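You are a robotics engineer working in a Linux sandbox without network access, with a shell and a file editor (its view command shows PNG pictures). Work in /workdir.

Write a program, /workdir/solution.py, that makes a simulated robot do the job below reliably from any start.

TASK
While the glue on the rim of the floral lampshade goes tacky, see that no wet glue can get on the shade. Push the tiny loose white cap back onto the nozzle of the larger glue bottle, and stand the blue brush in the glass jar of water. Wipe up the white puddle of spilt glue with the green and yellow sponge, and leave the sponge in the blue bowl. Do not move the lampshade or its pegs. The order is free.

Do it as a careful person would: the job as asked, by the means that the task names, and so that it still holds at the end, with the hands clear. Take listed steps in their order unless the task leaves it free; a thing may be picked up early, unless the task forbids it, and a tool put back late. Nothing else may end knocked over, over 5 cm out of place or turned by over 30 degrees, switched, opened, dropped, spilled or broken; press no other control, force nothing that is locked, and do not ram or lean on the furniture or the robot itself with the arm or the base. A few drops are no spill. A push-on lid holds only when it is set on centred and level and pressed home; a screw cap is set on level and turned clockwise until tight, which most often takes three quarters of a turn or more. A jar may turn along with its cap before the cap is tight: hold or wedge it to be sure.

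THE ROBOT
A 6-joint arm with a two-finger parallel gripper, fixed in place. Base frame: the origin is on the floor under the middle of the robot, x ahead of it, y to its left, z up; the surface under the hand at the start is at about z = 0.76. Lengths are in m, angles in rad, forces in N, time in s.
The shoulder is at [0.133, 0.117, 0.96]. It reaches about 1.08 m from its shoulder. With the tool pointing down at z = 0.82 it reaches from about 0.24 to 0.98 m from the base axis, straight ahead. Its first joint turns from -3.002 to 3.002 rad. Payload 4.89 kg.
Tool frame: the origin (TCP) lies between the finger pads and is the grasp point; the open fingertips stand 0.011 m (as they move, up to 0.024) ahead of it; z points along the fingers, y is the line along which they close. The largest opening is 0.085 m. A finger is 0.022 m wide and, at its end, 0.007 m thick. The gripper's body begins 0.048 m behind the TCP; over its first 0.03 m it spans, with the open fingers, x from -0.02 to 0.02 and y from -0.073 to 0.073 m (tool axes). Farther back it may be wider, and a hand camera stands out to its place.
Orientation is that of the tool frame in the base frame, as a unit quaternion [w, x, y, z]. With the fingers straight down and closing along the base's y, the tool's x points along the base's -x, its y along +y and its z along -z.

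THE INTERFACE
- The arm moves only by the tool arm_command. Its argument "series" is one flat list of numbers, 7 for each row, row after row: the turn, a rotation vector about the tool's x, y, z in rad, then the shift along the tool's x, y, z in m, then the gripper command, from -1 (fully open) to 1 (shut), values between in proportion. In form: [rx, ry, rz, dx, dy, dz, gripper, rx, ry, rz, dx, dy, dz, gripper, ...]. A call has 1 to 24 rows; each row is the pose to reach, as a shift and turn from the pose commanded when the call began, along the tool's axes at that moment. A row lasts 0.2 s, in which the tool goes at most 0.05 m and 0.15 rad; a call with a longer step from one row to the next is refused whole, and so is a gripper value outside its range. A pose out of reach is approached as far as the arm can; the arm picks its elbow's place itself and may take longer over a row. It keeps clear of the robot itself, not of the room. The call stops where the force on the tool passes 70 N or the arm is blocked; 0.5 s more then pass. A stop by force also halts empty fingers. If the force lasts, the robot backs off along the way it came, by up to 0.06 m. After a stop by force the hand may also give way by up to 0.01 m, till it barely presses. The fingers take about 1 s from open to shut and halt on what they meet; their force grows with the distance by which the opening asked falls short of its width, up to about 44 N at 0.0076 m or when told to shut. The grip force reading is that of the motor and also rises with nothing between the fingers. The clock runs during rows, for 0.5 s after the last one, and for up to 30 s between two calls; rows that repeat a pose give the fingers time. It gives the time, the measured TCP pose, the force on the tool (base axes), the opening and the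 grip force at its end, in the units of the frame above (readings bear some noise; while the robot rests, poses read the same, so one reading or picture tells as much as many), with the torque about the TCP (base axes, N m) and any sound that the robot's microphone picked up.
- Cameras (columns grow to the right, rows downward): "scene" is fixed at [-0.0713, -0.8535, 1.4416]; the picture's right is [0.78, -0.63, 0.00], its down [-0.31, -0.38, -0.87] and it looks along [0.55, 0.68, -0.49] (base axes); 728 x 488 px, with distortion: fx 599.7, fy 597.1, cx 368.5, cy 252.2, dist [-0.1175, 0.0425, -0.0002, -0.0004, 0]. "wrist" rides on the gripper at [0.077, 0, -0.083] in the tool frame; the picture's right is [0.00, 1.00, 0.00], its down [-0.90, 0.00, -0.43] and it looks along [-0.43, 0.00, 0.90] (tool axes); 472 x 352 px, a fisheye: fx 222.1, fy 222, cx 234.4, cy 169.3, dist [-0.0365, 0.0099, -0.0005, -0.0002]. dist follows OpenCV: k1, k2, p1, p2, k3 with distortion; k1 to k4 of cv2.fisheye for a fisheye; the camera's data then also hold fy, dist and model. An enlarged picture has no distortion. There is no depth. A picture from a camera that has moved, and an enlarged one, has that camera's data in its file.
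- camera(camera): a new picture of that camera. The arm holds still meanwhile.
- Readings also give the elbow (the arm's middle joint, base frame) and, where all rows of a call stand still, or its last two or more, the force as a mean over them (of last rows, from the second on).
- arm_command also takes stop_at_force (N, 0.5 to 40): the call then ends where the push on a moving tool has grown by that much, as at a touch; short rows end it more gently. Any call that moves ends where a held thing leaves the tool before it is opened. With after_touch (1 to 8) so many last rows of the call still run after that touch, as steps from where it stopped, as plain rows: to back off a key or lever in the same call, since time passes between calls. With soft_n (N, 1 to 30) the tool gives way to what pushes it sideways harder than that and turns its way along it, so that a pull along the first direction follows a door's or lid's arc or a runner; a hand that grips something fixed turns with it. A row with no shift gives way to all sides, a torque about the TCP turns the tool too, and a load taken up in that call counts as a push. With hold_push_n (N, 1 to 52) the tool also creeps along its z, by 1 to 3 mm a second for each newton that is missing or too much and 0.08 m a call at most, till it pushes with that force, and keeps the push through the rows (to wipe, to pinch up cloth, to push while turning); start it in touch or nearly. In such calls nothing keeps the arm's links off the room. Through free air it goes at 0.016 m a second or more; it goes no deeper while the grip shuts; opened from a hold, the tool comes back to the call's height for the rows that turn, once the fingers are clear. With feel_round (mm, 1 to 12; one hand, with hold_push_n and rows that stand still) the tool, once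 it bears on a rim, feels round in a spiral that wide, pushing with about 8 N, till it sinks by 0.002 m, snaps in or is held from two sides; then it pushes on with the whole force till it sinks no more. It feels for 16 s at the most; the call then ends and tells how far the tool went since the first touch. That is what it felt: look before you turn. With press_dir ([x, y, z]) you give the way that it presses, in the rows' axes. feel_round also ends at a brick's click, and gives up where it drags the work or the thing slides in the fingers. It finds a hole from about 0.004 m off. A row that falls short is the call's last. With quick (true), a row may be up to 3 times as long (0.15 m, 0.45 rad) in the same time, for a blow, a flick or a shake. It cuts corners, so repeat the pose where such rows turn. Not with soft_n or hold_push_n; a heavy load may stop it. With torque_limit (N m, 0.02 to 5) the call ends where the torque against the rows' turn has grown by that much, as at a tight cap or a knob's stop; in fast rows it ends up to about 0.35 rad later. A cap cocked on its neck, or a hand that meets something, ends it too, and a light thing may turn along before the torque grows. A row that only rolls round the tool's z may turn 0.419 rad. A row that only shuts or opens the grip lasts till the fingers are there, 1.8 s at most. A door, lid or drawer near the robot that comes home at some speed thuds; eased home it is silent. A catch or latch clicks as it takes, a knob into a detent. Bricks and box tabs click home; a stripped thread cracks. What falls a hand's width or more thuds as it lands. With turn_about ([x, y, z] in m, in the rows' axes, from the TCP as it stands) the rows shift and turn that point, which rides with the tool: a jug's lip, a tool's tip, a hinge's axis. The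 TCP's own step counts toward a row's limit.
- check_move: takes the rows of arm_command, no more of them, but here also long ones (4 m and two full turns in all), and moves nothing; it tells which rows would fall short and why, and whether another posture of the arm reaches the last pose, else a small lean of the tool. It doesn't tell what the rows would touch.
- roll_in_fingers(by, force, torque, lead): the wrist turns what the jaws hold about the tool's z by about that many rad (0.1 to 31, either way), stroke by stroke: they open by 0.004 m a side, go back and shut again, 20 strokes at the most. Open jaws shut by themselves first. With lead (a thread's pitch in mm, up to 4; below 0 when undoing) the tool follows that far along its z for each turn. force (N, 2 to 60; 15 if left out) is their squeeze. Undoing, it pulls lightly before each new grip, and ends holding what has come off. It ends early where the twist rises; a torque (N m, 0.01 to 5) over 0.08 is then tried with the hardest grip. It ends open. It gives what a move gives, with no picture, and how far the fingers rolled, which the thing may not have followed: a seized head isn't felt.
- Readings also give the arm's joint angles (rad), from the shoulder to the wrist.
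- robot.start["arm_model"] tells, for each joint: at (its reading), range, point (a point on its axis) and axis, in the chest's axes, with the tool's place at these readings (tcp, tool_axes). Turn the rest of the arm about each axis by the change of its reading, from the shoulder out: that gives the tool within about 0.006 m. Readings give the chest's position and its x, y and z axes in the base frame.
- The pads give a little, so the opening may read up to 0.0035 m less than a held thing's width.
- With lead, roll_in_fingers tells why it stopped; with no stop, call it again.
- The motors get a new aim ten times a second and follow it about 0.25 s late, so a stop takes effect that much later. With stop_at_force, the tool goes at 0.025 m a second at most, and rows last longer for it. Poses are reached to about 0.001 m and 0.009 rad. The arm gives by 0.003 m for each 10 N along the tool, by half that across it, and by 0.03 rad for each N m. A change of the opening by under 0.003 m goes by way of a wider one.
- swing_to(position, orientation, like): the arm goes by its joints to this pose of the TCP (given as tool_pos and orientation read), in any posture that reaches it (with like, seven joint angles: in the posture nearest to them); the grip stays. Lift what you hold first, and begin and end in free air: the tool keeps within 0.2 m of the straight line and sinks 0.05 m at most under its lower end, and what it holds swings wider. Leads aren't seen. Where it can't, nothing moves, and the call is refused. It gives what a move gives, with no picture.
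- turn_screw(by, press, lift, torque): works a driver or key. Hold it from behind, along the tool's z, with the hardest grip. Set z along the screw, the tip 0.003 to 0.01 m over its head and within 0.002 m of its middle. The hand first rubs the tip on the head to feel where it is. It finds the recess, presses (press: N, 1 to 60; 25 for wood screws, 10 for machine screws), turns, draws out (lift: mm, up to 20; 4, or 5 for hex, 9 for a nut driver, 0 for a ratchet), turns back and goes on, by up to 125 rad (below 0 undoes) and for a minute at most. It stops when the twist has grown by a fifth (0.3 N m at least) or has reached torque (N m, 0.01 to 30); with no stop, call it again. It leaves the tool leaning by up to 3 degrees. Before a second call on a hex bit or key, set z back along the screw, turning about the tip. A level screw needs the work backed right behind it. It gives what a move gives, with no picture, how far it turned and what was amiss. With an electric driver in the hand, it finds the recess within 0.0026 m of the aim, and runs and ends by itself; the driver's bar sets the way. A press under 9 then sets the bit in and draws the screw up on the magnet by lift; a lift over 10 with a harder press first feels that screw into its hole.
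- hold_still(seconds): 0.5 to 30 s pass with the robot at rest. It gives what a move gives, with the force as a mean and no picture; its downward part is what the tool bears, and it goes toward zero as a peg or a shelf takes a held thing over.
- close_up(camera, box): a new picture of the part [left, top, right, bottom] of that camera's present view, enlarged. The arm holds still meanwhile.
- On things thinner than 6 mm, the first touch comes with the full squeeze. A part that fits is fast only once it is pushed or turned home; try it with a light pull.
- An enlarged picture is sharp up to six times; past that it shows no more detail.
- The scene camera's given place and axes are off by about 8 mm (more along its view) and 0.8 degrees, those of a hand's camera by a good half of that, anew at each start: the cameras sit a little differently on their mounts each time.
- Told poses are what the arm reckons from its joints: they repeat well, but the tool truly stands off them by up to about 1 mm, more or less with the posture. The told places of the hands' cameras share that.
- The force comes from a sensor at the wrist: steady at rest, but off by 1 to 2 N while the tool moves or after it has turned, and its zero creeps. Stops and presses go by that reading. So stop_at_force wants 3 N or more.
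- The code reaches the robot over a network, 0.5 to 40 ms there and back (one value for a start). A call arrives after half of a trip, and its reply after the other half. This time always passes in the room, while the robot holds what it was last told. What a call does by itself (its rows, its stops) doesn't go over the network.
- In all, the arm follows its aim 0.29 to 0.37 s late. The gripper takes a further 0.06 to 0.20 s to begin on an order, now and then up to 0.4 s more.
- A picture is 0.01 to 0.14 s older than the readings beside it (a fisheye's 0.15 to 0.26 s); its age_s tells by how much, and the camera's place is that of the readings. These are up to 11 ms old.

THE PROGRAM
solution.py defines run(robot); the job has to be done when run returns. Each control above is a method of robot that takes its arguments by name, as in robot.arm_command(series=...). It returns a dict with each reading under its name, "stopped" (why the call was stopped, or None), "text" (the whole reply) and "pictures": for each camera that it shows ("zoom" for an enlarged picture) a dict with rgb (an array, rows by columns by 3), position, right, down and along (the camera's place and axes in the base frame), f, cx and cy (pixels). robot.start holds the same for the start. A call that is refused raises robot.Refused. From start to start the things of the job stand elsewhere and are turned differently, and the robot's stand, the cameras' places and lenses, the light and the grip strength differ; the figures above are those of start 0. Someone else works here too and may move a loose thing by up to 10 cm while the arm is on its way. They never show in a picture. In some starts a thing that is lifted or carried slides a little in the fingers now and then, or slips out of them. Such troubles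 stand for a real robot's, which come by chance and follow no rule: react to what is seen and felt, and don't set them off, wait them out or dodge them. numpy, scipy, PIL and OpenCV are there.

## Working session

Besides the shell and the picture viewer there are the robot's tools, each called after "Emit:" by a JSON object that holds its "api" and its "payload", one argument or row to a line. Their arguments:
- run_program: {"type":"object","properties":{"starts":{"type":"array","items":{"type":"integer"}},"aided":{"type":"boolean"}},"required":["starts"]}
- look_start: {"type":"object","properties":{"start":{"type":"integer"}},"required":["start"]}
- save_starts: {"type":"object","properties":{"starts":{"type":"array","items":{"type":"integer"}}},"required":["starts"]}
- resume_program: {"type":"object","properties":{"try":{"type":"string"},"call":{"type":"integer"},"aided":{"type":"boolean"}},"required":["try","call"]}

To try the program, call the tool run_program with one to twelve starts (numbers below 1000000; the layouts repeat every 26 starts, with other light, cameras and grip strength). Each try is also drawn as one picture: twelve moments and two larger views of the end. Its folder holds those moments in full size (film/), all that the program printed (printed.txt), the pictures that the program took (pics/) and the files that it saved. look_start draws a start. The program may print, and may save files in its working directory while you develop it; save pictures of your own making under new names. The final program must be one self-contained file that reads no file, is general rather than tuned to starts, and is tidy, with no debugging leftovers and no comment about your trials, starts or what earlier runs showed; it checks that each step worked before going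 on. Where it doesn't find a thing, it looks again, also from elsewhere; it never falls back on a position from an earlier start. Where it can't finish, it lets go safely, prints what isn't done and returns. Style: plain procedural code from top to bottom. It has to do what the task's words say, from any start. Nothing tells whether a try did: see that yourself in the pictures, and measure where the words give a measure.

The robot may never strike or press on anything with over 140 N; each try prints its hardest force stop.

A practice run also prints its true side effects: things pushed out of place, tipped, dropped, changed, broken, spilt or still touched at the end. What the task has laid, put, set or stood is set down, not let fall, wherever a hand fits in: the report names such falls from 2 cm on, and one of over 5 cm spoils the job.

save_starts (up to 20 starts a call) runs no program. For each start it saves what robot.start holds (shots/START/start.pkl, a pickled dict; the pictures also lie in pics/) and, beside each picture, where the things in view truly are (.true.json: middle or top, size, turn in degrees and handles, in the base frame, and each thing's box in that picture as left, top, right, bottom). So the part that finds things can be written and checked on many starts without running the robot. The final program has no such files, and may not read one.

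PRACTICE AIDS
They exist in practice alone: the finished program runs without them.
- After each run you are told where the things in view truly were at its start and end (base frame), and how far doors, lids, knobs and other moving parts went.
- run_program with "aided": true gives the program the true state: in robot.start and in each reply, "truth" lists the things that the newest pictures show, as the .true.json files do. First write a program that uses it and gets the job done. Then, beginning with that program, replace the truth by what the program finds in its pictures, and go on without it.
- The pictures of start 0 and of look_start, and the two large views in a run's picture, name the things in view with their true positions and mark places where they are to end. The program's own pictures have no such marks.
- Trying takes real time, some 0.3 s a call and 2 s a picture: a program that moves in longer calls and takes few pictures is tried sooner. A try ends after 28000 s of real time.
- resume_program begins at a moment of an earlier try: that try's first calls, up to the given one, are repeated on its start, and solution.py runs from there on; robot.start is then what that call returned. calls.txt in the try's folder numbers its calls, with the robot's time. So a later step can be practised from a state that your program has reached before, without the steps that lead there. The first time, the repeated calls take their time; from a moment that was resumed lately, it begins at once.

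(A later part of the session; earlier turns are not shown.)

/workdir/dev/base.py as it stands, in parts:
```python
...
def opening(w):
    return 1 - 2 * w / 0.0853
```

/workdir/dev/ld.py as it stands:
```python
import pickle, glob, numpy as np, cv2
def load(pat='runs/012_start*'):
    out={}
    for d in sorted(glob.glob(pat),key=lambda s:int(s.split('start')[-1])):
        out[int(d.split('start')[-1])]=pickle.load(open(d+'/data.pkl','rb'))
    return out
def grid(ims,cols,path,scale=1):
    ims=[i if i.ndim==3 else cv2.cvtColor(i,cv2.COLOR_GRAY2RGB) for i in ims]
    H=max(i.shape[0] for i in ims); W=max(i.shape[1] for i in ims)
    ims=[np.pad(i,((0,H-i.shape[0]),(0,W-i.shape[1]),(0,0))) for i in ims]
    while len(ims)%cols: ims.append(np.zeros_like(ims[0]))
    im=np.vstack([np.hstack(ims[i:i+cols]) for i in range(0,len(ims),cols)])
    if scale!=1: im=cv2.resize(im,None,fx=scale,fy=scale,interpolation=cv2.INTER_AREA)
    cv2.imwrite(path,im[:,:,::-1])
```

View /workdir/dev/m.png

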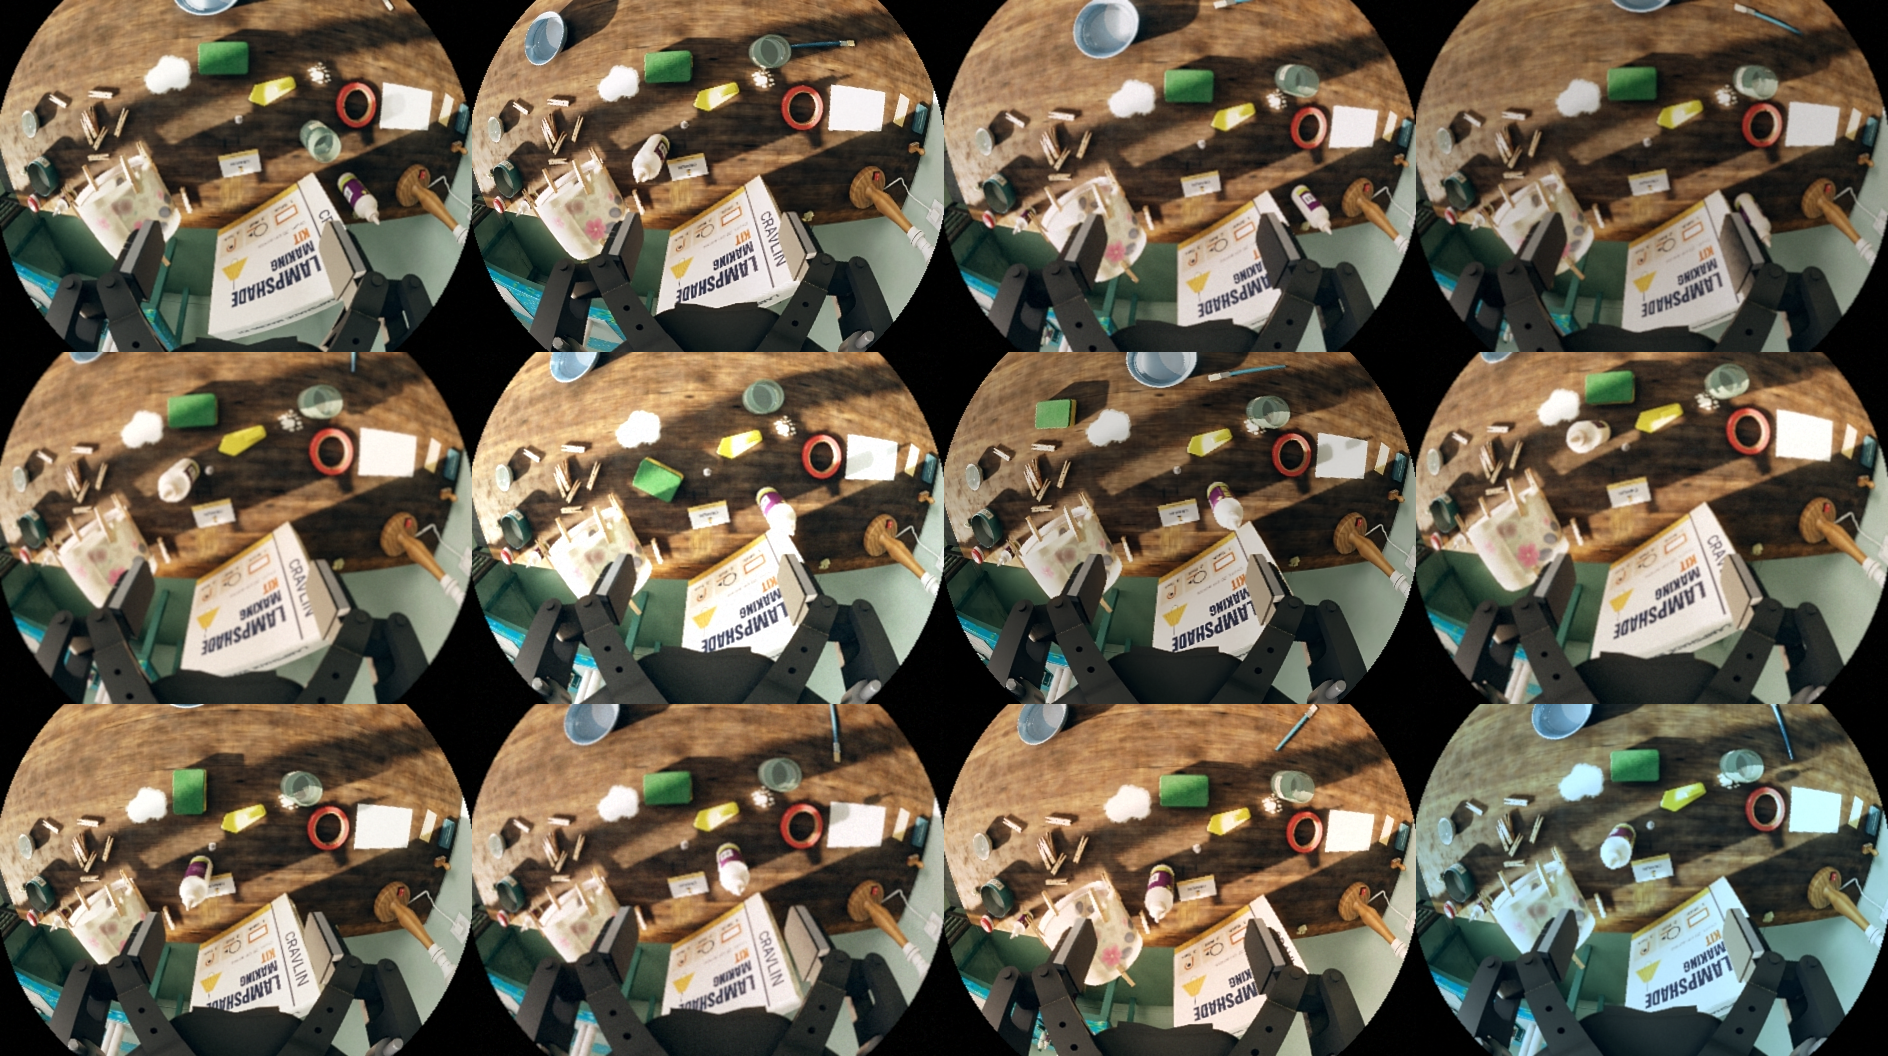

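```bash
cd /workdir; cat > dev/vis.py <<'E'
import numpy as np
import cv2
from scipy.optimize import least_squares
from scipy.spatial import cKDTree
from scipy.spatial.transform import Rotation as Rot

TABLE = 0.76
UP = np.array([0.0, 0.0, 1.0])
S = {'mount': np.zeros(6), 'gain': np.ones(3)}


def hand_spheres(width):
    """Spheres (x, y, z, radius) in the tool frame that cover the hand at this opening."""
    tip = 0.024 - 0.057 * (1 - np.cos(np.arcsin((width / 2 - 0.006) / 0.057)))
    y = width / 2
    side = [(x, y + 0.0035, tip - z, 0.0048) for x in (-0.007, 0, 0.007) for z in (0.0045, 0.013, 0.022, 0.031)]
    side += [(0, y + 0.010, tip - 0.044, 0.015), (0, y + 0.020, tip - 0.056, 0.015),
             (0, y / 2 + 0.038, tip / 2 - 0.062, 0.015), (0, 0.054 + y / 10, -0.072, 0.016),
             (0, y / 2 + 0.010, tip / 2 - 0.062, 0.019), (0, 0.030, -0.085, 0.022)]
    body = [(0, 0, -0.068, 0.021), (0, 0, -0.105, 0.034), (0, 0, -0.135, 0.040), (0, 0, -0.170, 0.041),
            (0, 0, -0.205, 0.042), (-0.043, 0, -0.088, 0.018), (-0.043, 0, -0.110, 0.018),
            (0.052, 0, -0.115, 0.015), (0.083, 0, -0.095, 0.022)]
    return np.array(side + [(a, -b, c, r) for a, b, c, r in side] + body)


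def camera_pose(pic, mount=None):
    mount = S['mount'] if mount is None else mount
    A = np.column_stack([pic['right'], pic['down'], pic['along']])
    return pic['position'] + A @ mount[:3], A @ Rot.from_rotvec(mount[3:]).as_matrix()


def project(pic, points):
    eye, A = camera_pose(pic)
    x, y, z = np.moveaxis((np.asarray(points) - eye) @ A, -1, 0)
    if pic.get('model') == 'fisheye':
        r = np.hypot(x, y) + 1e-12
        t = np.arctan2(r, z)
        k = t * np.polyval([*pic['dist'][::-1], 1], t * t) / r
    else:
        k = 1 / np.maximum(z, 1e-6)
    return np.stack([pic['cx'] + pic['f'] * k * x, pic['cy'] + pic.get('fy', pic['f']) * k * y], -1)


def rays(pic, pixels, mount=None):
    pixels = np.asarray(pixels, float)
    x, y = (pixels[..., 0] - pic['cx']) / pic['f'], (pixels[..., 1] - pic['cy']) / pic.get('fy', pic['f'])
    z = np.ones_like(x)
    if pic.get('model') == 'fisheye':
        t = r = np.hypot(x, y) + 1e-12
        for _ in range(4):
            t = r / np.polyval([*pic['dist'][::-1], 1], t * t)
        z = r / np.tan(t)
    eye, A = camera_pose(pic, mount)
    d = np.stack([x, y, z], -1) @ A.T
    return eye, d / np.linalg.norm(d, axis=-1, keepdims=True)


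def on_plane(pic, pixels, z=TABLE, mount=None):
    eye, d = rays(pic, pixels, mount)
    return eye + d * ((z - eye[2]) / np.minimum(d[..., 2:], -1e-3))


def clear_view(pic):
    """Pixels that show the room rather than the hand or the lens's black rim."""
    h, w = pic['rgb'].shape[:2]
    step = 4
    eye, d = rays(pic, np.stack(np.meshgrid(np.arange(1.5, w, step), np.arange(1.5, h, step)), -1))
    ok = d @ pic['along'] > np.cos(1.0)
    for *centre, radius in hand_spheres(pic['width'])[:-2]:
        v = pic['tcp'] + pic['axes'] @ centre - eye
        far = np.linalg.norm(v)
        ok &= d @ v / far < np.cos(np.arcsin((radius + S.get('slack', 0.008)) / far))
    return cv2.resize(ok.astype(np.uint8), (w, h), interpolation=cv2.INTER_NEAREST)


def grid(x0, x1, y0, y1, cell, z=TABLE):
    x, y = np.meshgrid(np.arange(x0, x1, cell), np.arange(y0, y1, cell), indexing='ij')
    return np.stack([x, y, np.full_like(x, z)], -1)


def sample(pic, image, points):
    uv = project(pic, points).astype(np.float32)
    return cv2.remap(image, uv, None, cv2.INTER_LINEAR), cv2.remap(pic['clear'], uv, None, cv2.INTER_NEAREST) > 0


def texture(gray, fine=0.8, coarse=5.0):
    d = cv2.GaussianBlur(gray, (0, 0), fine) - cv2.GaussianBlur(gray, (0, 0), coarse)
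    return d / np.sqrt(cv2.GaussianBlur(d * d, (0, 0), coarse) + 2.0)


def calibrate(pics, verbose=False):
    """Finds how the camera truly sits on the hand, by making the pictures of the table top agree."""
    cell = 0.002
    G = grid(0.15, 1.05, -1.0, 0.2, cell)
    for levels in (3, 1, 0):
        tops = []
        for pic in pics:
            top, ok = sample(pic, pic['gray'], G)
            ok &= np.linalg.norm(G[..., :2] - pic['position'][:2], axis=-1) < 1.1 * (pic['position'][2] - TABLE)
            ok = cv2.erode(ok.astype(np.uint8), np.ones((21, 21), np.uint8))
            tops.append((np.clip(128 + 50 * texture(top), 0, 255).astype(np.uint8), ok))
        pairs = []
        for i, j in zip(*np.triu_indices(len(pics), 1)):
            (a, ok_a), (b, ok_b) = tops[i], tops[j]
            if (ok_a & ok_b).sum() < 12000 or np.linalg.norm(pics[i]['position'] - pics[j]['position']) > 0.3:
                continue
            p = cv2.goodFeaturesToTrack(a, 120, 0.05, 12, mask=ok_a & ok_b, blockSize=15)
            q, found, error = cv2.calcOpticalFlowPyrLK(a, b, p, None, winSize=(21, 21), maxLevel=levels)
            good = (found[:, 0] > 0) & (error[:, 0] < 28) & (np.linalg.norm(p - q, axis=-1)[:, 0] < 3 + 6 * levels)
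            ends = [np.c_[G[0, 0, :2] + cell * v[good, 0, ::-1], np.full(good.sum(), TABLE)] for v in (p, q)]
            pairs.append((pics[i], project(pics[i], ends[0]), pics[j], project(pics[j], ends[1])))

        def gaps(mount):
            d = [(on_plane(a, u, TABLE, mount) - on_plane(b, v, TABLE, mount))[:, :2] for a, u, b, v in pairs]
            return np.r_[np.concatenate(d).ravel(), 0.02 * mount]

        S['mount'] = least_squares(gaps, S['mount'], loss='cauchy', f_scale=0.0005 * (1 + levels), x_scale=0.005).x
        if verbose:
            g = gaps(S['mount']); print('   ', len(pairs), len(g) // 2, 'med %.2f' % (1000 * np.median(np.abs(g))), np.round(S['mount'] * 1000, 2))
    return np.median(np.abs(gaps(S['mount'])))
E
cat > dev/t1.py <<'E'
import sys,time; sys.path.insert(0,'dev')
from ld import load, grid as sheet
from vis import *
import pickle
D=load(); ims=[]; M={}
for s,d in D.items():
    S['mount']=np.zeros(6); t=time.time()
    for p in d['pics']:
        p.update(tcp=p['p'],axes=p['R'],width=0.085); p['gray']=cv2.cvtColor(p['rgb'],cv2.COLOR_RGB2GRAY).astype(np.float32); p['clear']=clear_view(p)
    print(s); calibrate(d['pics'],True); M[s]=S['mount'].copy(); print('  t',time.time()-t)
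    a=S['mount'].copy(); calibrate(d['pics'][:12]); b=S['mount'].copy(); calibrate(d['pics'][11:]); print('   survey only',np.round((b-a)*1000,1),'near only',np.round((S['mount']-a)*1000,1))
    S['mount']=a; S['slack']=0.003
    p=d['pics'][13]; im=p['rgb'].copy(); im[clear_view(p)==0,2]=160; ims.append(im); S['slack']=0.008
pickle.dump(M,open('dev/mounts.pkl','wb'))
sheet(ims[:6],3,'dev/m.png')
E
python3 dev/t1.py
```

```text
1
    56 5567 med 0.45 [ -2.75  -5.78   8.58 -13.02 -10.72  -7.51]
    56 5445 med 0.44 [ -2.73  -5.72   8.39 -13.15 -10.71  -7.55]
    56 5066 med 0.39 [ -2.7   -5.7    8.25 -13.25 -10.77  -7.56]
  t 6.297525882720947Traceback (most recent call last):
  File "/workdir/dev/t1.py", line 11, in <module>
    a=S['mount'].copy(); calibrate(d['pics'][:12]); b=S['mount'].copy(); calibrate(d['pics'][11:]); print('   survey only',np.round((b-a)*1000,1),'near only',np.round((S['mount']-a)*1000,1))
                                                                         ~~~~~~~~~^^^^^^^^^^^^^^^^
  File "/workdir/dev/vis.py", line 117, in calibrate
    S['mount'] = least_squares(gaps, S['mount'], loss='cauchy', f_scale=0.0005 * (1 + levels), x_scale=0.005).x
                 ~~~~~~~~~~~~~^^^^^^^^^^^^^^^^^^^^^^^^^^^^^^^^^^^^^^^^^^^^^^^^^^^^^^^^^^^^^^^^^^^^^^^^^^^^^^^
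    return func(*args, **kwargs)
    vector_fun = VectorFunction(
        fun_wrapped,
    ...<6 lines>...
        workers=workers
    )
    self._update_fun()
    ~~~~~~~~~~~~~~~~^^
    self.f = self.fun_wrapped(xp_copy(self.x))
             ~~~~~~~~~~~~~~~~^^^^^^^^^^^^^^^^^
    return np.atleast_1d(self.fun(x))
                         ~~~~~~~~^^^
    return self.f(x, *self.args, **self.kwargs)
           ~~~~~~^^^^^^^^^^^^^^^^^^^^^^^^^^^^^^
  File "/workdir/dev/vis.py", line 115, in gaps
    return np.r_[np.concatenate(d).ravel(), 0.02 * mount]
                 ~~~~~~~~~~~~~~^^^
ValueError: need at least one array to concatenate
```

View /workdir/dev/m.png

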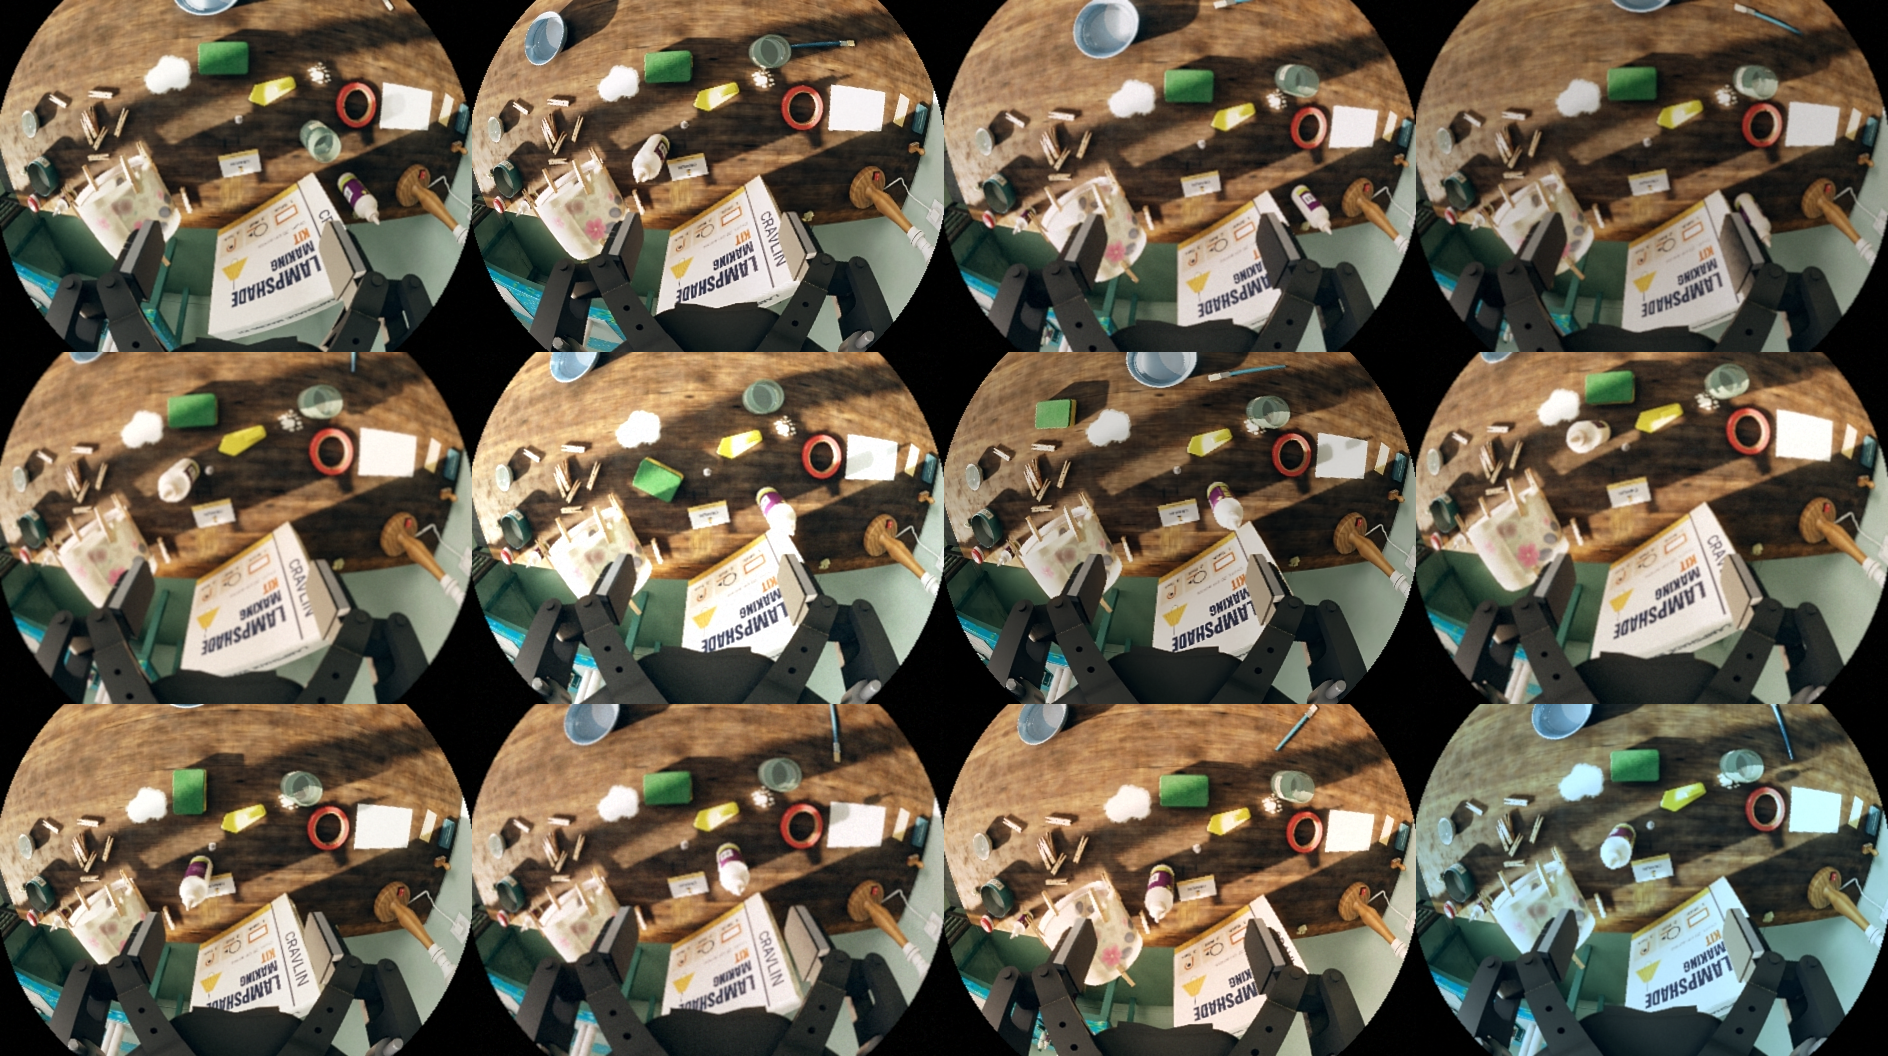

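```bash
cd /workdir; ls; ls dev runs | head -100; cat dev/base.py
```

```text
dev
pics
runs
shots
solution.py
start0
dev:
base.py
lay.py
layouts.txt
ld.py
m.png
mont.py
sheet.py
sheet_a.png
sheet_b.png
sheet_c.png
t1.py
vis.py

runs:
003_start0
004_start0
005_start0
006_start0
007_start0
008_start0
009_start0
010_start104
010_start26
010_start52
010_start78
011_start52
012_start1
012_start10
012_start12
012_start20
012_start24
012_start25
012_start28
012_start4
012_start43
012_start48
012_start5
012_start8
import time
import numpy as np
import cv2
from scipy.spatial.transform import Rotation as Rot

Z = np.array([0.0, 0.0, 1.0])
S = {}

def frame(yaw, tilt=0.0):
    c, s, ct, st = np.cos(yaw), np.sin(yaw), np.cos(tilt), np.sin(tilt)
    return np.array([[-c * ct, -s, -c * st], [-s * ct, c, -s * st], [st, 0.0, -ct]])

def turn(axis, angle):
    x, y, z = axis
    K = np.array([[0, -z, y], [z, 0, -x], [-y, x, 0]])
    return np.eye(3) + np.sin(angle) * K + (1 - np.cos(angle)) * K @ K

def setup(robot):
    m = robot.start['arm_model']
    use = [i for i, a in enumerate(m['axis']) if any(a)]
    C, o = np.array(robot.start['chest axes']).T, np.array(robot.start['chest position'])
    S['arm'] = dict(use=use, at=np.array(m['at'])[use], range=np.array(m['range'])[use],
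                    point=np.array(m['point'])[use] @ C.T + o, axis=np.array(m['axis'])[use] @ C.T,
                    tcp=C @ m['tcp'] + o, R=C @ np.array(m['tool_axes']).T)
    note(robot.start)
    S['g'] = -1.0
    S['yaw'] = 0.0
    sync()

def forward(q):
    a = S['arm']
    R, t, pts, axes = np.eye(3), np.zeros(3), [], []
    for p, ax, d in zip(a['point'], a['axis'], q - a['at']):
        pts.append(R @ p + t); axes.append(R @ ax)
        Q = turn(ax, d)
        R, t = R @ Q, R @ (p - Q @ p) + t
    return R @ a['tcp'] + t, R @ a['R'], np.array(pts), np.array(axes)

def inverse(p, yaw, tilt):
    a = S['arm']
    R = frame(yaw, tilt)
    w = p - 0.242 * R[:, 2] - a['point'][0]
    r = np.hypot(w[0], w[1])
    if r < 0.2: return None
    q1 = np.arctan2(w[1], w[0]) - np.arcsin(0.134 / r)
    q = np.array([q1, 0.4, 1.5, 1.9, np.pi / 2, q1 - yaw])
    for _ in range(25):
        P, Q, pts, axes = forward(q)
        e = np.r_[p - P, Rot.from_matrix(R @ Q.T).as_rotvec()]
        if np.abs(e).max() < 1e-3: return q
        J = np.vstack([np.cross(axes, P - pts).T, axes.T])
        dq = np.linalg.solve(J.T @ J + 1e-5 * np.eye(6), J.T @ e)
        q = q + dq * min(1, 0.5 / np.abs(dq).max())
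    return None

def note(r):
    S['r'] = r
    S['p'] = np.array(r['tool_pos'], float)
    q = r['orientation']
    S['R'] = Rot.from_quat([q[1], q[2], q[3], q[0]]).as_matrix()
    S['F'] = np.array(r.get('mean force', r['contact_force']), float)
    return r

def sync():
    R = S['R']
    S['cp'], S['cR'] = S['p'].copy(), R.copy()
    yaw = np.arctan2(-R[0, 1], R[1, 1])
    S['yaw'] += (yaw - S['yaw'] + np.pi) % (2 * np.pi) - np.pi
    S['tilt'] = np.arctan2(R[2, 0], -R[2, 2])

def move(robot, p, yaw=None, tilt=None, g=None, step=0.04, **kw):
    yaw = S['yaw'] if yaw is None else yaw
    tilt = S['tilt'] if tilt is None else tilt
    if g is not None: S['g'] = g
    a, b = np.r_[S['cp'], S['yaw'], S['tilt']], np.r_[p, yaw, tilt]
    n = int(max(1, np.ceil(np.linalg.norm((b - a)[:3]) / step), np.ceil(np.linalg.norm((b - a)[3:]) / 0.135)))
    poses = [a + (b - a) * k / n for k in range(1, n + 1)]
    for i in range(0, n, 24):
        series = []
        for w in poses[i:i + 24]:
            series += list(Rot.from_matrix(S['cR'].T @ frame(w[3], w[4])).as_rotvec()) + list(S['cR'].T @ (w[:3] - S['cp'])) + [S['g']]
        r = note(robot.arm_command(series=[float(v) for v in series], **kw))
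        S['cp'], S['cR'], S['yaw'], S['tilt'] = w[:3], frame(w[3], w[4]), w[3], w[4]
        if r['stopped'] or np.linalg.norm(S['p'] - S['cp']) > 0.02:
            if not r['stopped']: print('SHORT', r['text'])
            sync()
            break
    return r

def project(pic, P):
    d = np.asarray(P, float) - pic['position']
    x, y, z = d @ pic['right'], d @ pic['down'], d @ pic['along']
    k = pic.get('dist')
    if pic.get('model') == 'fisheye':
        r = np.hypot(x, y) + 1e-12
        t = np.arctan2(r, z)
        td = t * (1 + k[0]*t**2 + k[1]*t**4 + k[2]*t**6 + k[3]*t**8)
        a, b = x / r * td, y / r * td
    else:
        a, b = x / z, y / z
        if k is not None:
            r2 = a*a + b*b
            s = 1 + k[0]*r2 + k[1]*r2*r2 + k[4]*r2**3
            a, b = a*s + 2*k[2]*a*b + k[3]*(r2+2*a*a), b*s + k[2]*(r2+2*b*b) + 2*k[3]*a*b
    return np.stack([pic['cx'] + pic['f']*a, pic['cy'] + pic.get('fy', pic['f'])*b], -1)

def zoom(robot, pic, P, half):
    u, v = project(pic, P)
    H, W = pic['rgb'].shape[:2]
    u, v = np.clip(u, half, W - half), np.clip(v, half, H - half)
    return robot.close_up(camera='wrist', box=[float(b) for b in (u-half, v-half, u+half, v+half)])['pictures']['zoom']

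def grip(robot, g, n=1):
    S['g'] = g
    return note(robot.arm_command(series=[0, 0, 0, 0, 0, 0, float(g)] * n))

def show(tag, r):
    print(tag, 't', r['t'], r['tool_pos'], 'F', r['contact_force'], 'w', r['grip_width'], 'gf', r['gripper_force'], (r['stopped'] or '')[:40], r.get('heard', ''))
    return r

def truth(r, name):
    for t in r.get('truth') or []:
        if t['name'] == name: return t

def opening(w):
    return 1 - 2 * w / 0.0853
```

```bash
cd /workdir; cat dev/vis.py; cat dev/t1.py; cat dev/ld.py; cat dev/mont.py; cat solution.py | tail -60; nproc; free -g; python3 -c "import cv2, scipy, numpy; print(cv2.__version__, scipy.__version__, numpy.__version__)"
```

```text
import numpy as np
import cv2
from scipy.optimize import least_squares
from scipy.spatial import cKDTree
from scipy.spatial.transform import Rotation as Rot

TABLE = 0.76
UP = np.array([0.0, 0.0, 1.0])
S = {'mount': np.zeros(6), 'gain': np.ones(3)}


def hand_spheres(width):
    """Spheres (x, y, z, radius) in the tool frame that cover the hand at this opening."""
    tip = 0.024 - 0.057 * (1 - np.cos(np.arcsin((width / 2 - 0.006) / 0.057)))
    y = width / 2
    side = [(x, y + 0.0035, tip - z, 0.0048) for x in (-0.007, 0, 0.007) for z in (0.0045, 0.013, 0.022, 0.031)]
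    side += [(0, y + 0.010, tip - 0.044, 0.015), (0, y + 0.020, tip - 0.056, 0.015),
             (0, y / 2 + 0.038, tip / 2 - 0.062, 0.015), (0, 0.054 + y / 10, -0.072, 0.016),
             (0, y / 2 + 0.010, tip / 2 - 0.062, 0.019), (0, 0.030, -0.085, 0.022)]
    body = [(0, 0, -0.068, 0.021), (0, 0, -0.105, 0.034), (0, 0, -0.135, 0.040), (0, 0, -0.170, 0.041),
            (0, 0, -0.205, 0.042), (-0.043, 0, -0.088, 0.018), (-0.043, 0, -0.110, 0.018),
            (0.052, 0, -0.115, 0.015), (0.083, 0, -0.095, 0.022)]
    return np.array(side + [(a, -b, c, r) for a, b, c, r in side] + body)


def camera_pose(pic, mount=None):
    mount = S['mount'] if mount is None else mount
    A = np.column_stack([pic['right'], pic['down'], pic['along']])
    return pic['position'] + A @ mount[:3], A @ Rot.from_rotvec(mount[3:]).as_matrix()


def project(pic, points):
    eye, A = camera_pose(pic)
    x, y, z = np.moveaxis((np.asarray(points) - eye) @ A, -1, 0)
    if pic.get('model') == 'fisheye':
        r = np.hypot(x, y) + 1e-12
        t = np.arctan2(r, z)
        k = t * np.polyval([*pic['dist'][::-1], 1], t * t) / r
    else:
        k = 1 / np.maximum(z, 1e-6)
    return np.stack([pic['cx'] + pic['f'] * k * x, pic['cy'] + pic.get('fy', pic['f']) * k * y], -1)


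def rays(pic, pixels, mount=None):
    pixels = np.asarray(pixels, float)
    x, y = (pixels[..., 0] - pic['cx']) / pic['f'], (pixels[..., 1] - pic['cy']) / pic.get('fy', pic['f'])
    z = np.ones_like(x)
    if pic.get('model') == 'fisheye':
        t = r = np.hypot(x, y) + 1e-12
        for _ in range(4):
            t = r / np.polyval([*pic['dist'][::-1], 1], t * t)
        z = r / np.tan(t)
    eye, A = camera_pose(pic, mount)
    d = np.stack([x, y, z], -1) @ A.T
    return eye, d / np.linalg.norm(d, axis=-1, keepdims=True)


def on_plane(pic, pixels, z=TABLE, mount=None):
    eye, d = rays(pic, pixels, mount)
    return eye + d * ((z - eye[2]) / np.minimum(d[..., 2:], -1e-3))


def clear_view(pic):
    """Pixels that show the room rather than the hand or the lens's black rim."""
    h, w = pic['rgb'].shape[:2]
    step = 4
    eye, d = rays(pic, np.stack(np.meshgrid(np.arange(1.5, w, step), np.arange(1.5, h, step)), -1))
    ok = d @ pic['along'] > np.cos(1.0)
    for *centre, radius in hand_spheres(pic['width'])[:-2]:
        v = pic['tcp'] + pic['axes'] @ centre - eye
        ok &= d @ v / far < np.cos(np.arcsin((radius + S.get('slack', 0.008)) / far))
    return cv2.resize(ok.astype(np.uint8), (w, h), interpolation=cv2.INTER_NEAREST)


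def grid(x0, x1, y0, y1, cell, z=TABLE):
    x, y = np.meshgrid(np.arange(x0, x1, cell), np.arange(y0, y1, cell), indexing='ij')
    return np.stack([x, y, np.full_like(x, z)], -1)


def sample(pic, image, points):
    uv = project(pic, points).astype(np.float32)
    return cv2.remap(image, uv, None, cv2.INTER_LINEAR), cv2.remap(pic['clear'], uv, None, cv2.INTER_NEAREST) > 0


def texture(gray, fine=0.8, coarse=5.0):
    d = cv2.GaussianBlur(gray, (0, 0), fine) - cv2.GaussianBlur(gray, (0, 0), coarse)
    return d / np.sqrt(cv2.GaussianBlur(d * d, (0, 0), coarse) + 2.0)


def calibrate(pics, verbose=False):
    """Finds how the camera truly sits on the hand, by making the pictures of the table top agree."""
    cell = 0.002
    G = grid(0.15, 1.05, -1.0, 0.2, cell)
    for levels in (3, 1, 0):
        tops = []
        for pic in pics:
            top, ok = sample(pic, pic['gray'], G)
            ok &= np.linalg.norm(G[..., :2] - pic['position'][:2], axis=-1) < 1.1 * (pic['position'][2] - TABLE)
            ok = cv2.erode(ok.astype(np.uint8), np.ones((21, 21), np.uint8))
            tops.append((np.clip(128 + 50 * texture(top), 0, 255).astype(np.uint8), ok))
        pairs = []
        for i, j in zip(*np.triu_indices(len(pics), 1)):
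            (a, ok_a), (b, ok_b) = tops[i], tops[j]
            if (ok_a & ok_b).sum() < 12000 or np.linalg.norm(pics[i]['position'] - pics[j]['position']) > 0.3:
                continue
            p = cv2.goodFeaturesToTrack(a, 120, 0.05, 12, mask=ok_a & ok_b, blockSize=15)
            q, found, error = cv2.calcOpticalFlowPyrLK(a, b, p, None, winSize=(21, 21), maxLevel=levels)
            good = (found[:, 0] > 0) & (error[:, 0] < 28) & (np.linalg.norm(p - q, axis=-1)[:, 0] < 3 + 6 * levels)
            ends = [np.c_[G[0, 0, :2] + cell * v[good, 0, ::-1], np.full(good.sum(), TABLE)] for v in (p, q)]
            pairs.append((pics[i], project(pics[i], ends[0]), pics[j], project(pics[j], ends[1])))

        def gaps(mount):
            d = [(on_plane(a, u, TABLE, mount) - on_plane(b, v, TABLE, mount))[:, :2] for a, u, b, v in pairs]
            return np.r_[np.concatenate(d).ravel(), 0.02 * mount]

        S['mount'] = least_squares(gaps, S['mount'], loss='cauchy', f_scale=0.0005 * (1 + levels), x_scale=0.005).x
        if verbose:
            g = gaps(S['mount']); print('   ', len(pairs), len(g) // 2, 'med %.2f' % (1000 * np.median(np.abs(g))), np.round(S['mount'] * 1000, 2))
    return np.median(np.abs(gaps(S['mount'])))
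import sys,time; sys.path.insert(0,'dev')
from ld import load, grid as sheet
from vis import *
import pickle
D=load(); ims=[]; M={}
for s,d in D.items():
    S['mount']=np.zeros(6); t=time.time()
    for p in d['pics']:
        p.update(tcp=p['p'],axes=p['R'],width=0.085); p['gray']=cv2.cvtColor(p['rgb'],cv2.COLOR_RGB2GRAY).astype(np.float32); p['clear']=clear_view(p)
    print(s); calibrate(d['pics'],True); M[s]=S['mount'].copy(); print('  t',time.time()-t)
    a=S['mount'].copy(); calibrate(d['pics'][:12]); b=S['mount'].copy(); calibrate(d['pics'][11:]); print('   survey only',np.round((b-a)*1000,1),'near only',np.round((S['mount']-a)*1000,1))
    S['mount']=a; S['slack']=0.003
    p=d['pics'][13]; im=p['rgb'].copy(); im[clear_view(p)==0,2]=160; ims.append(im); S['slack']=0.008
pickle.dump(M,open('dev/mounts.pkl','wb'))
sheet(ims[:6],3,'dev/m.png')
import pickle, glob, numpy as np, cv2
def load(pat='runs/012_start*'):
    out={}
    for d in sorted(glob.glob(pat),key=lambda s:int(s.split('start')[-1])):
        out[int(d.split('start')[-1])]=pickle.load(open(d+'/data.pkl','rb'))
    return out
def grid(ims,cols,path,scale=1):
    ims=[i if i.ndim==3 else cv2.cvtColor(i,cv2.COLOR_GRAY2RGB) for i in ims]
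    H=max(i.shape[0] for i in ims); W=max(i.shape[1] for i in ims)
    ims=[np.pad(i,((0,H-i.shape[0]),(0,W-i.shape[1]),(0,0))) for i in ims]
    while len(ims)%cols: ims.append(np.zeros_like(ims[0]))
    im=np.vstack([np.hstack(ims[i:i+cols]) for i in range(0,len(ims),cols)])
    if scale!=1: im=cv2.resize(im,None,fx=scale,fy=scale,interpolation=cv2.INTER_AREA)
    cv2.imwrite(path,im[:,:,::-1])
import sys, cv2, numpy as np, glob
out=sys.argv[1]; cols=int(sys.argv[2]); size=int(sys.argv[3]); files=sys.argv[4:]
ims=[]
for f in files:
    im=cv2.imread(f); s=size/max(im.shape[:2]); im=cv2.resize(im,None,fx=s,fy=s,interpolation=cv2.INTER_AREA if s<1 else cv2.INTER_CUBIC)
    ims.append((im,f))
H=max(i.shape[0] for i,_ in ims)
o=[]
for im,f in ims:
    c=np.zeros((H,size,3),np.uint8); c[:im.shape[0],:im.shape[1]]=im[:H,:size]
    p=f.split('/'); cv2.putText(c,(p[1] if len(p)>2 else '')+' '+p[-1][:-4],(3,12),0,0.4,(0,255,255),1); o.append(c)
while len(o)%cols: o.append(np.zeros_like(o[0]))
cv2.imwrite(out,np.vstack([np.hstack(o[i:i+cols]) for i in range(0,len(o),cols)]))
    return r

def project(pic, P):
    d = np.asarray(P, float) - pic['position']
    x, y, z = d @ pic['right'], d @ pic['down'], d @ pic['along']
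    k = pic.get('dist')
    if pic.get('model') == 'fisheye':
        r = np.hypot(x, y) + 1e-12
        t = np.arctan2(r, z)
        td = t * (1 + k[0]*t**2 + k[1]*t**4 + k[2]*t**6 + k[3]*t**8)
        a, b = x / r * td, y / r * td
    else:
        a, b = x / z, y / z
        if k is not None:
            r2 = a*a + b*b
            s = 1 + k[0]*r2 + k[1]*r2*r2 + k[4]*r2**3
            a, b = a*s + 2*k[2]*a*b + k[3]*(r2+2*a*a), b*s + k[2]*(r2+2*b*b) + 2*k[3]*a*b
    return np.stack([pic['cx'] + pic['f']*a, pic['cy'] + pic.get('fy', pic['f'])*b], -1)

def zoom(robot, pic, P, half):
    u, v = project(pic, P)
    H, W = pic['rgb'].shape[:2]
    u, v = np.clip(u, half, W - half), np.clip(v, half, H - half)
    return robot.close_up(camera='wrist', box=[float(b) for b in (u-half, v-half, u+half, v+half)])['pictures']['zoom']

def grip(robot, g, n=1):
    S['g'] = g
    return note(robot.arm_command(series=[0, 0, 0, 0, 0, 0, float(g)] * n))

def show(tag, r):
    print(tag, 't', r['t'], r['tool_pos'], 'F', r['contact_force'], 'w', r['grip_width'], 'gf', r['gripper_force'], (r['stopped'] or '')[:40], r.get('heard', ''))
    return r

def truth(r, name):
    for t in r.get('truth') or []:
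        if t['name'] == name: return t

def opening(w):
    return 1 - 2 * w / 0.0853

SURVEY = [(0.40, -0.12), (0.38, -0.32), (0.36, -0.52), (0.35, -0.70), (0.49, -0.64), (0.59, -0.55), (0.67, -0.45),
          (0.74, -0.34), (0.78, -0.21), (0.76, -0.08), (0.60, -0.17), (0.54, -0.37)]

def run(robot):
    import pickle
    setup(robot)
    out = {'start': robot.start, 'pics': [], 'truth': {}}
    def snap():
        note(robot.hold_still(seconds=0.5))
        r = robot.camera(camera='wrist')
        out['pics'].append(dict(r['pictures']['wrist'], p=S['p'], R=S['R']))
        for t in r['truth']: out['truth'][t['name']] = t
    move(robot, [S['cp'][0], S['cp'][1], 1.15])
    for x, y in SURVEY:
        move(robot, [x, y, 1.15], 0.0, 0.0)
        snap()
    for yaw in (0.9, -0.7, -2.3):
        move(robot, [0.5, -0.4, 1.0], yaw, 0.0)
        snap()
    pickle.dump(out, open('data.pkl', 'wb'))
2
               total        used        free      shared  buff/cache   available
Mem:               3           0           3           0           0           3
Swap:              0           0           0
4.12.0 1.16.1 2.3.5
```

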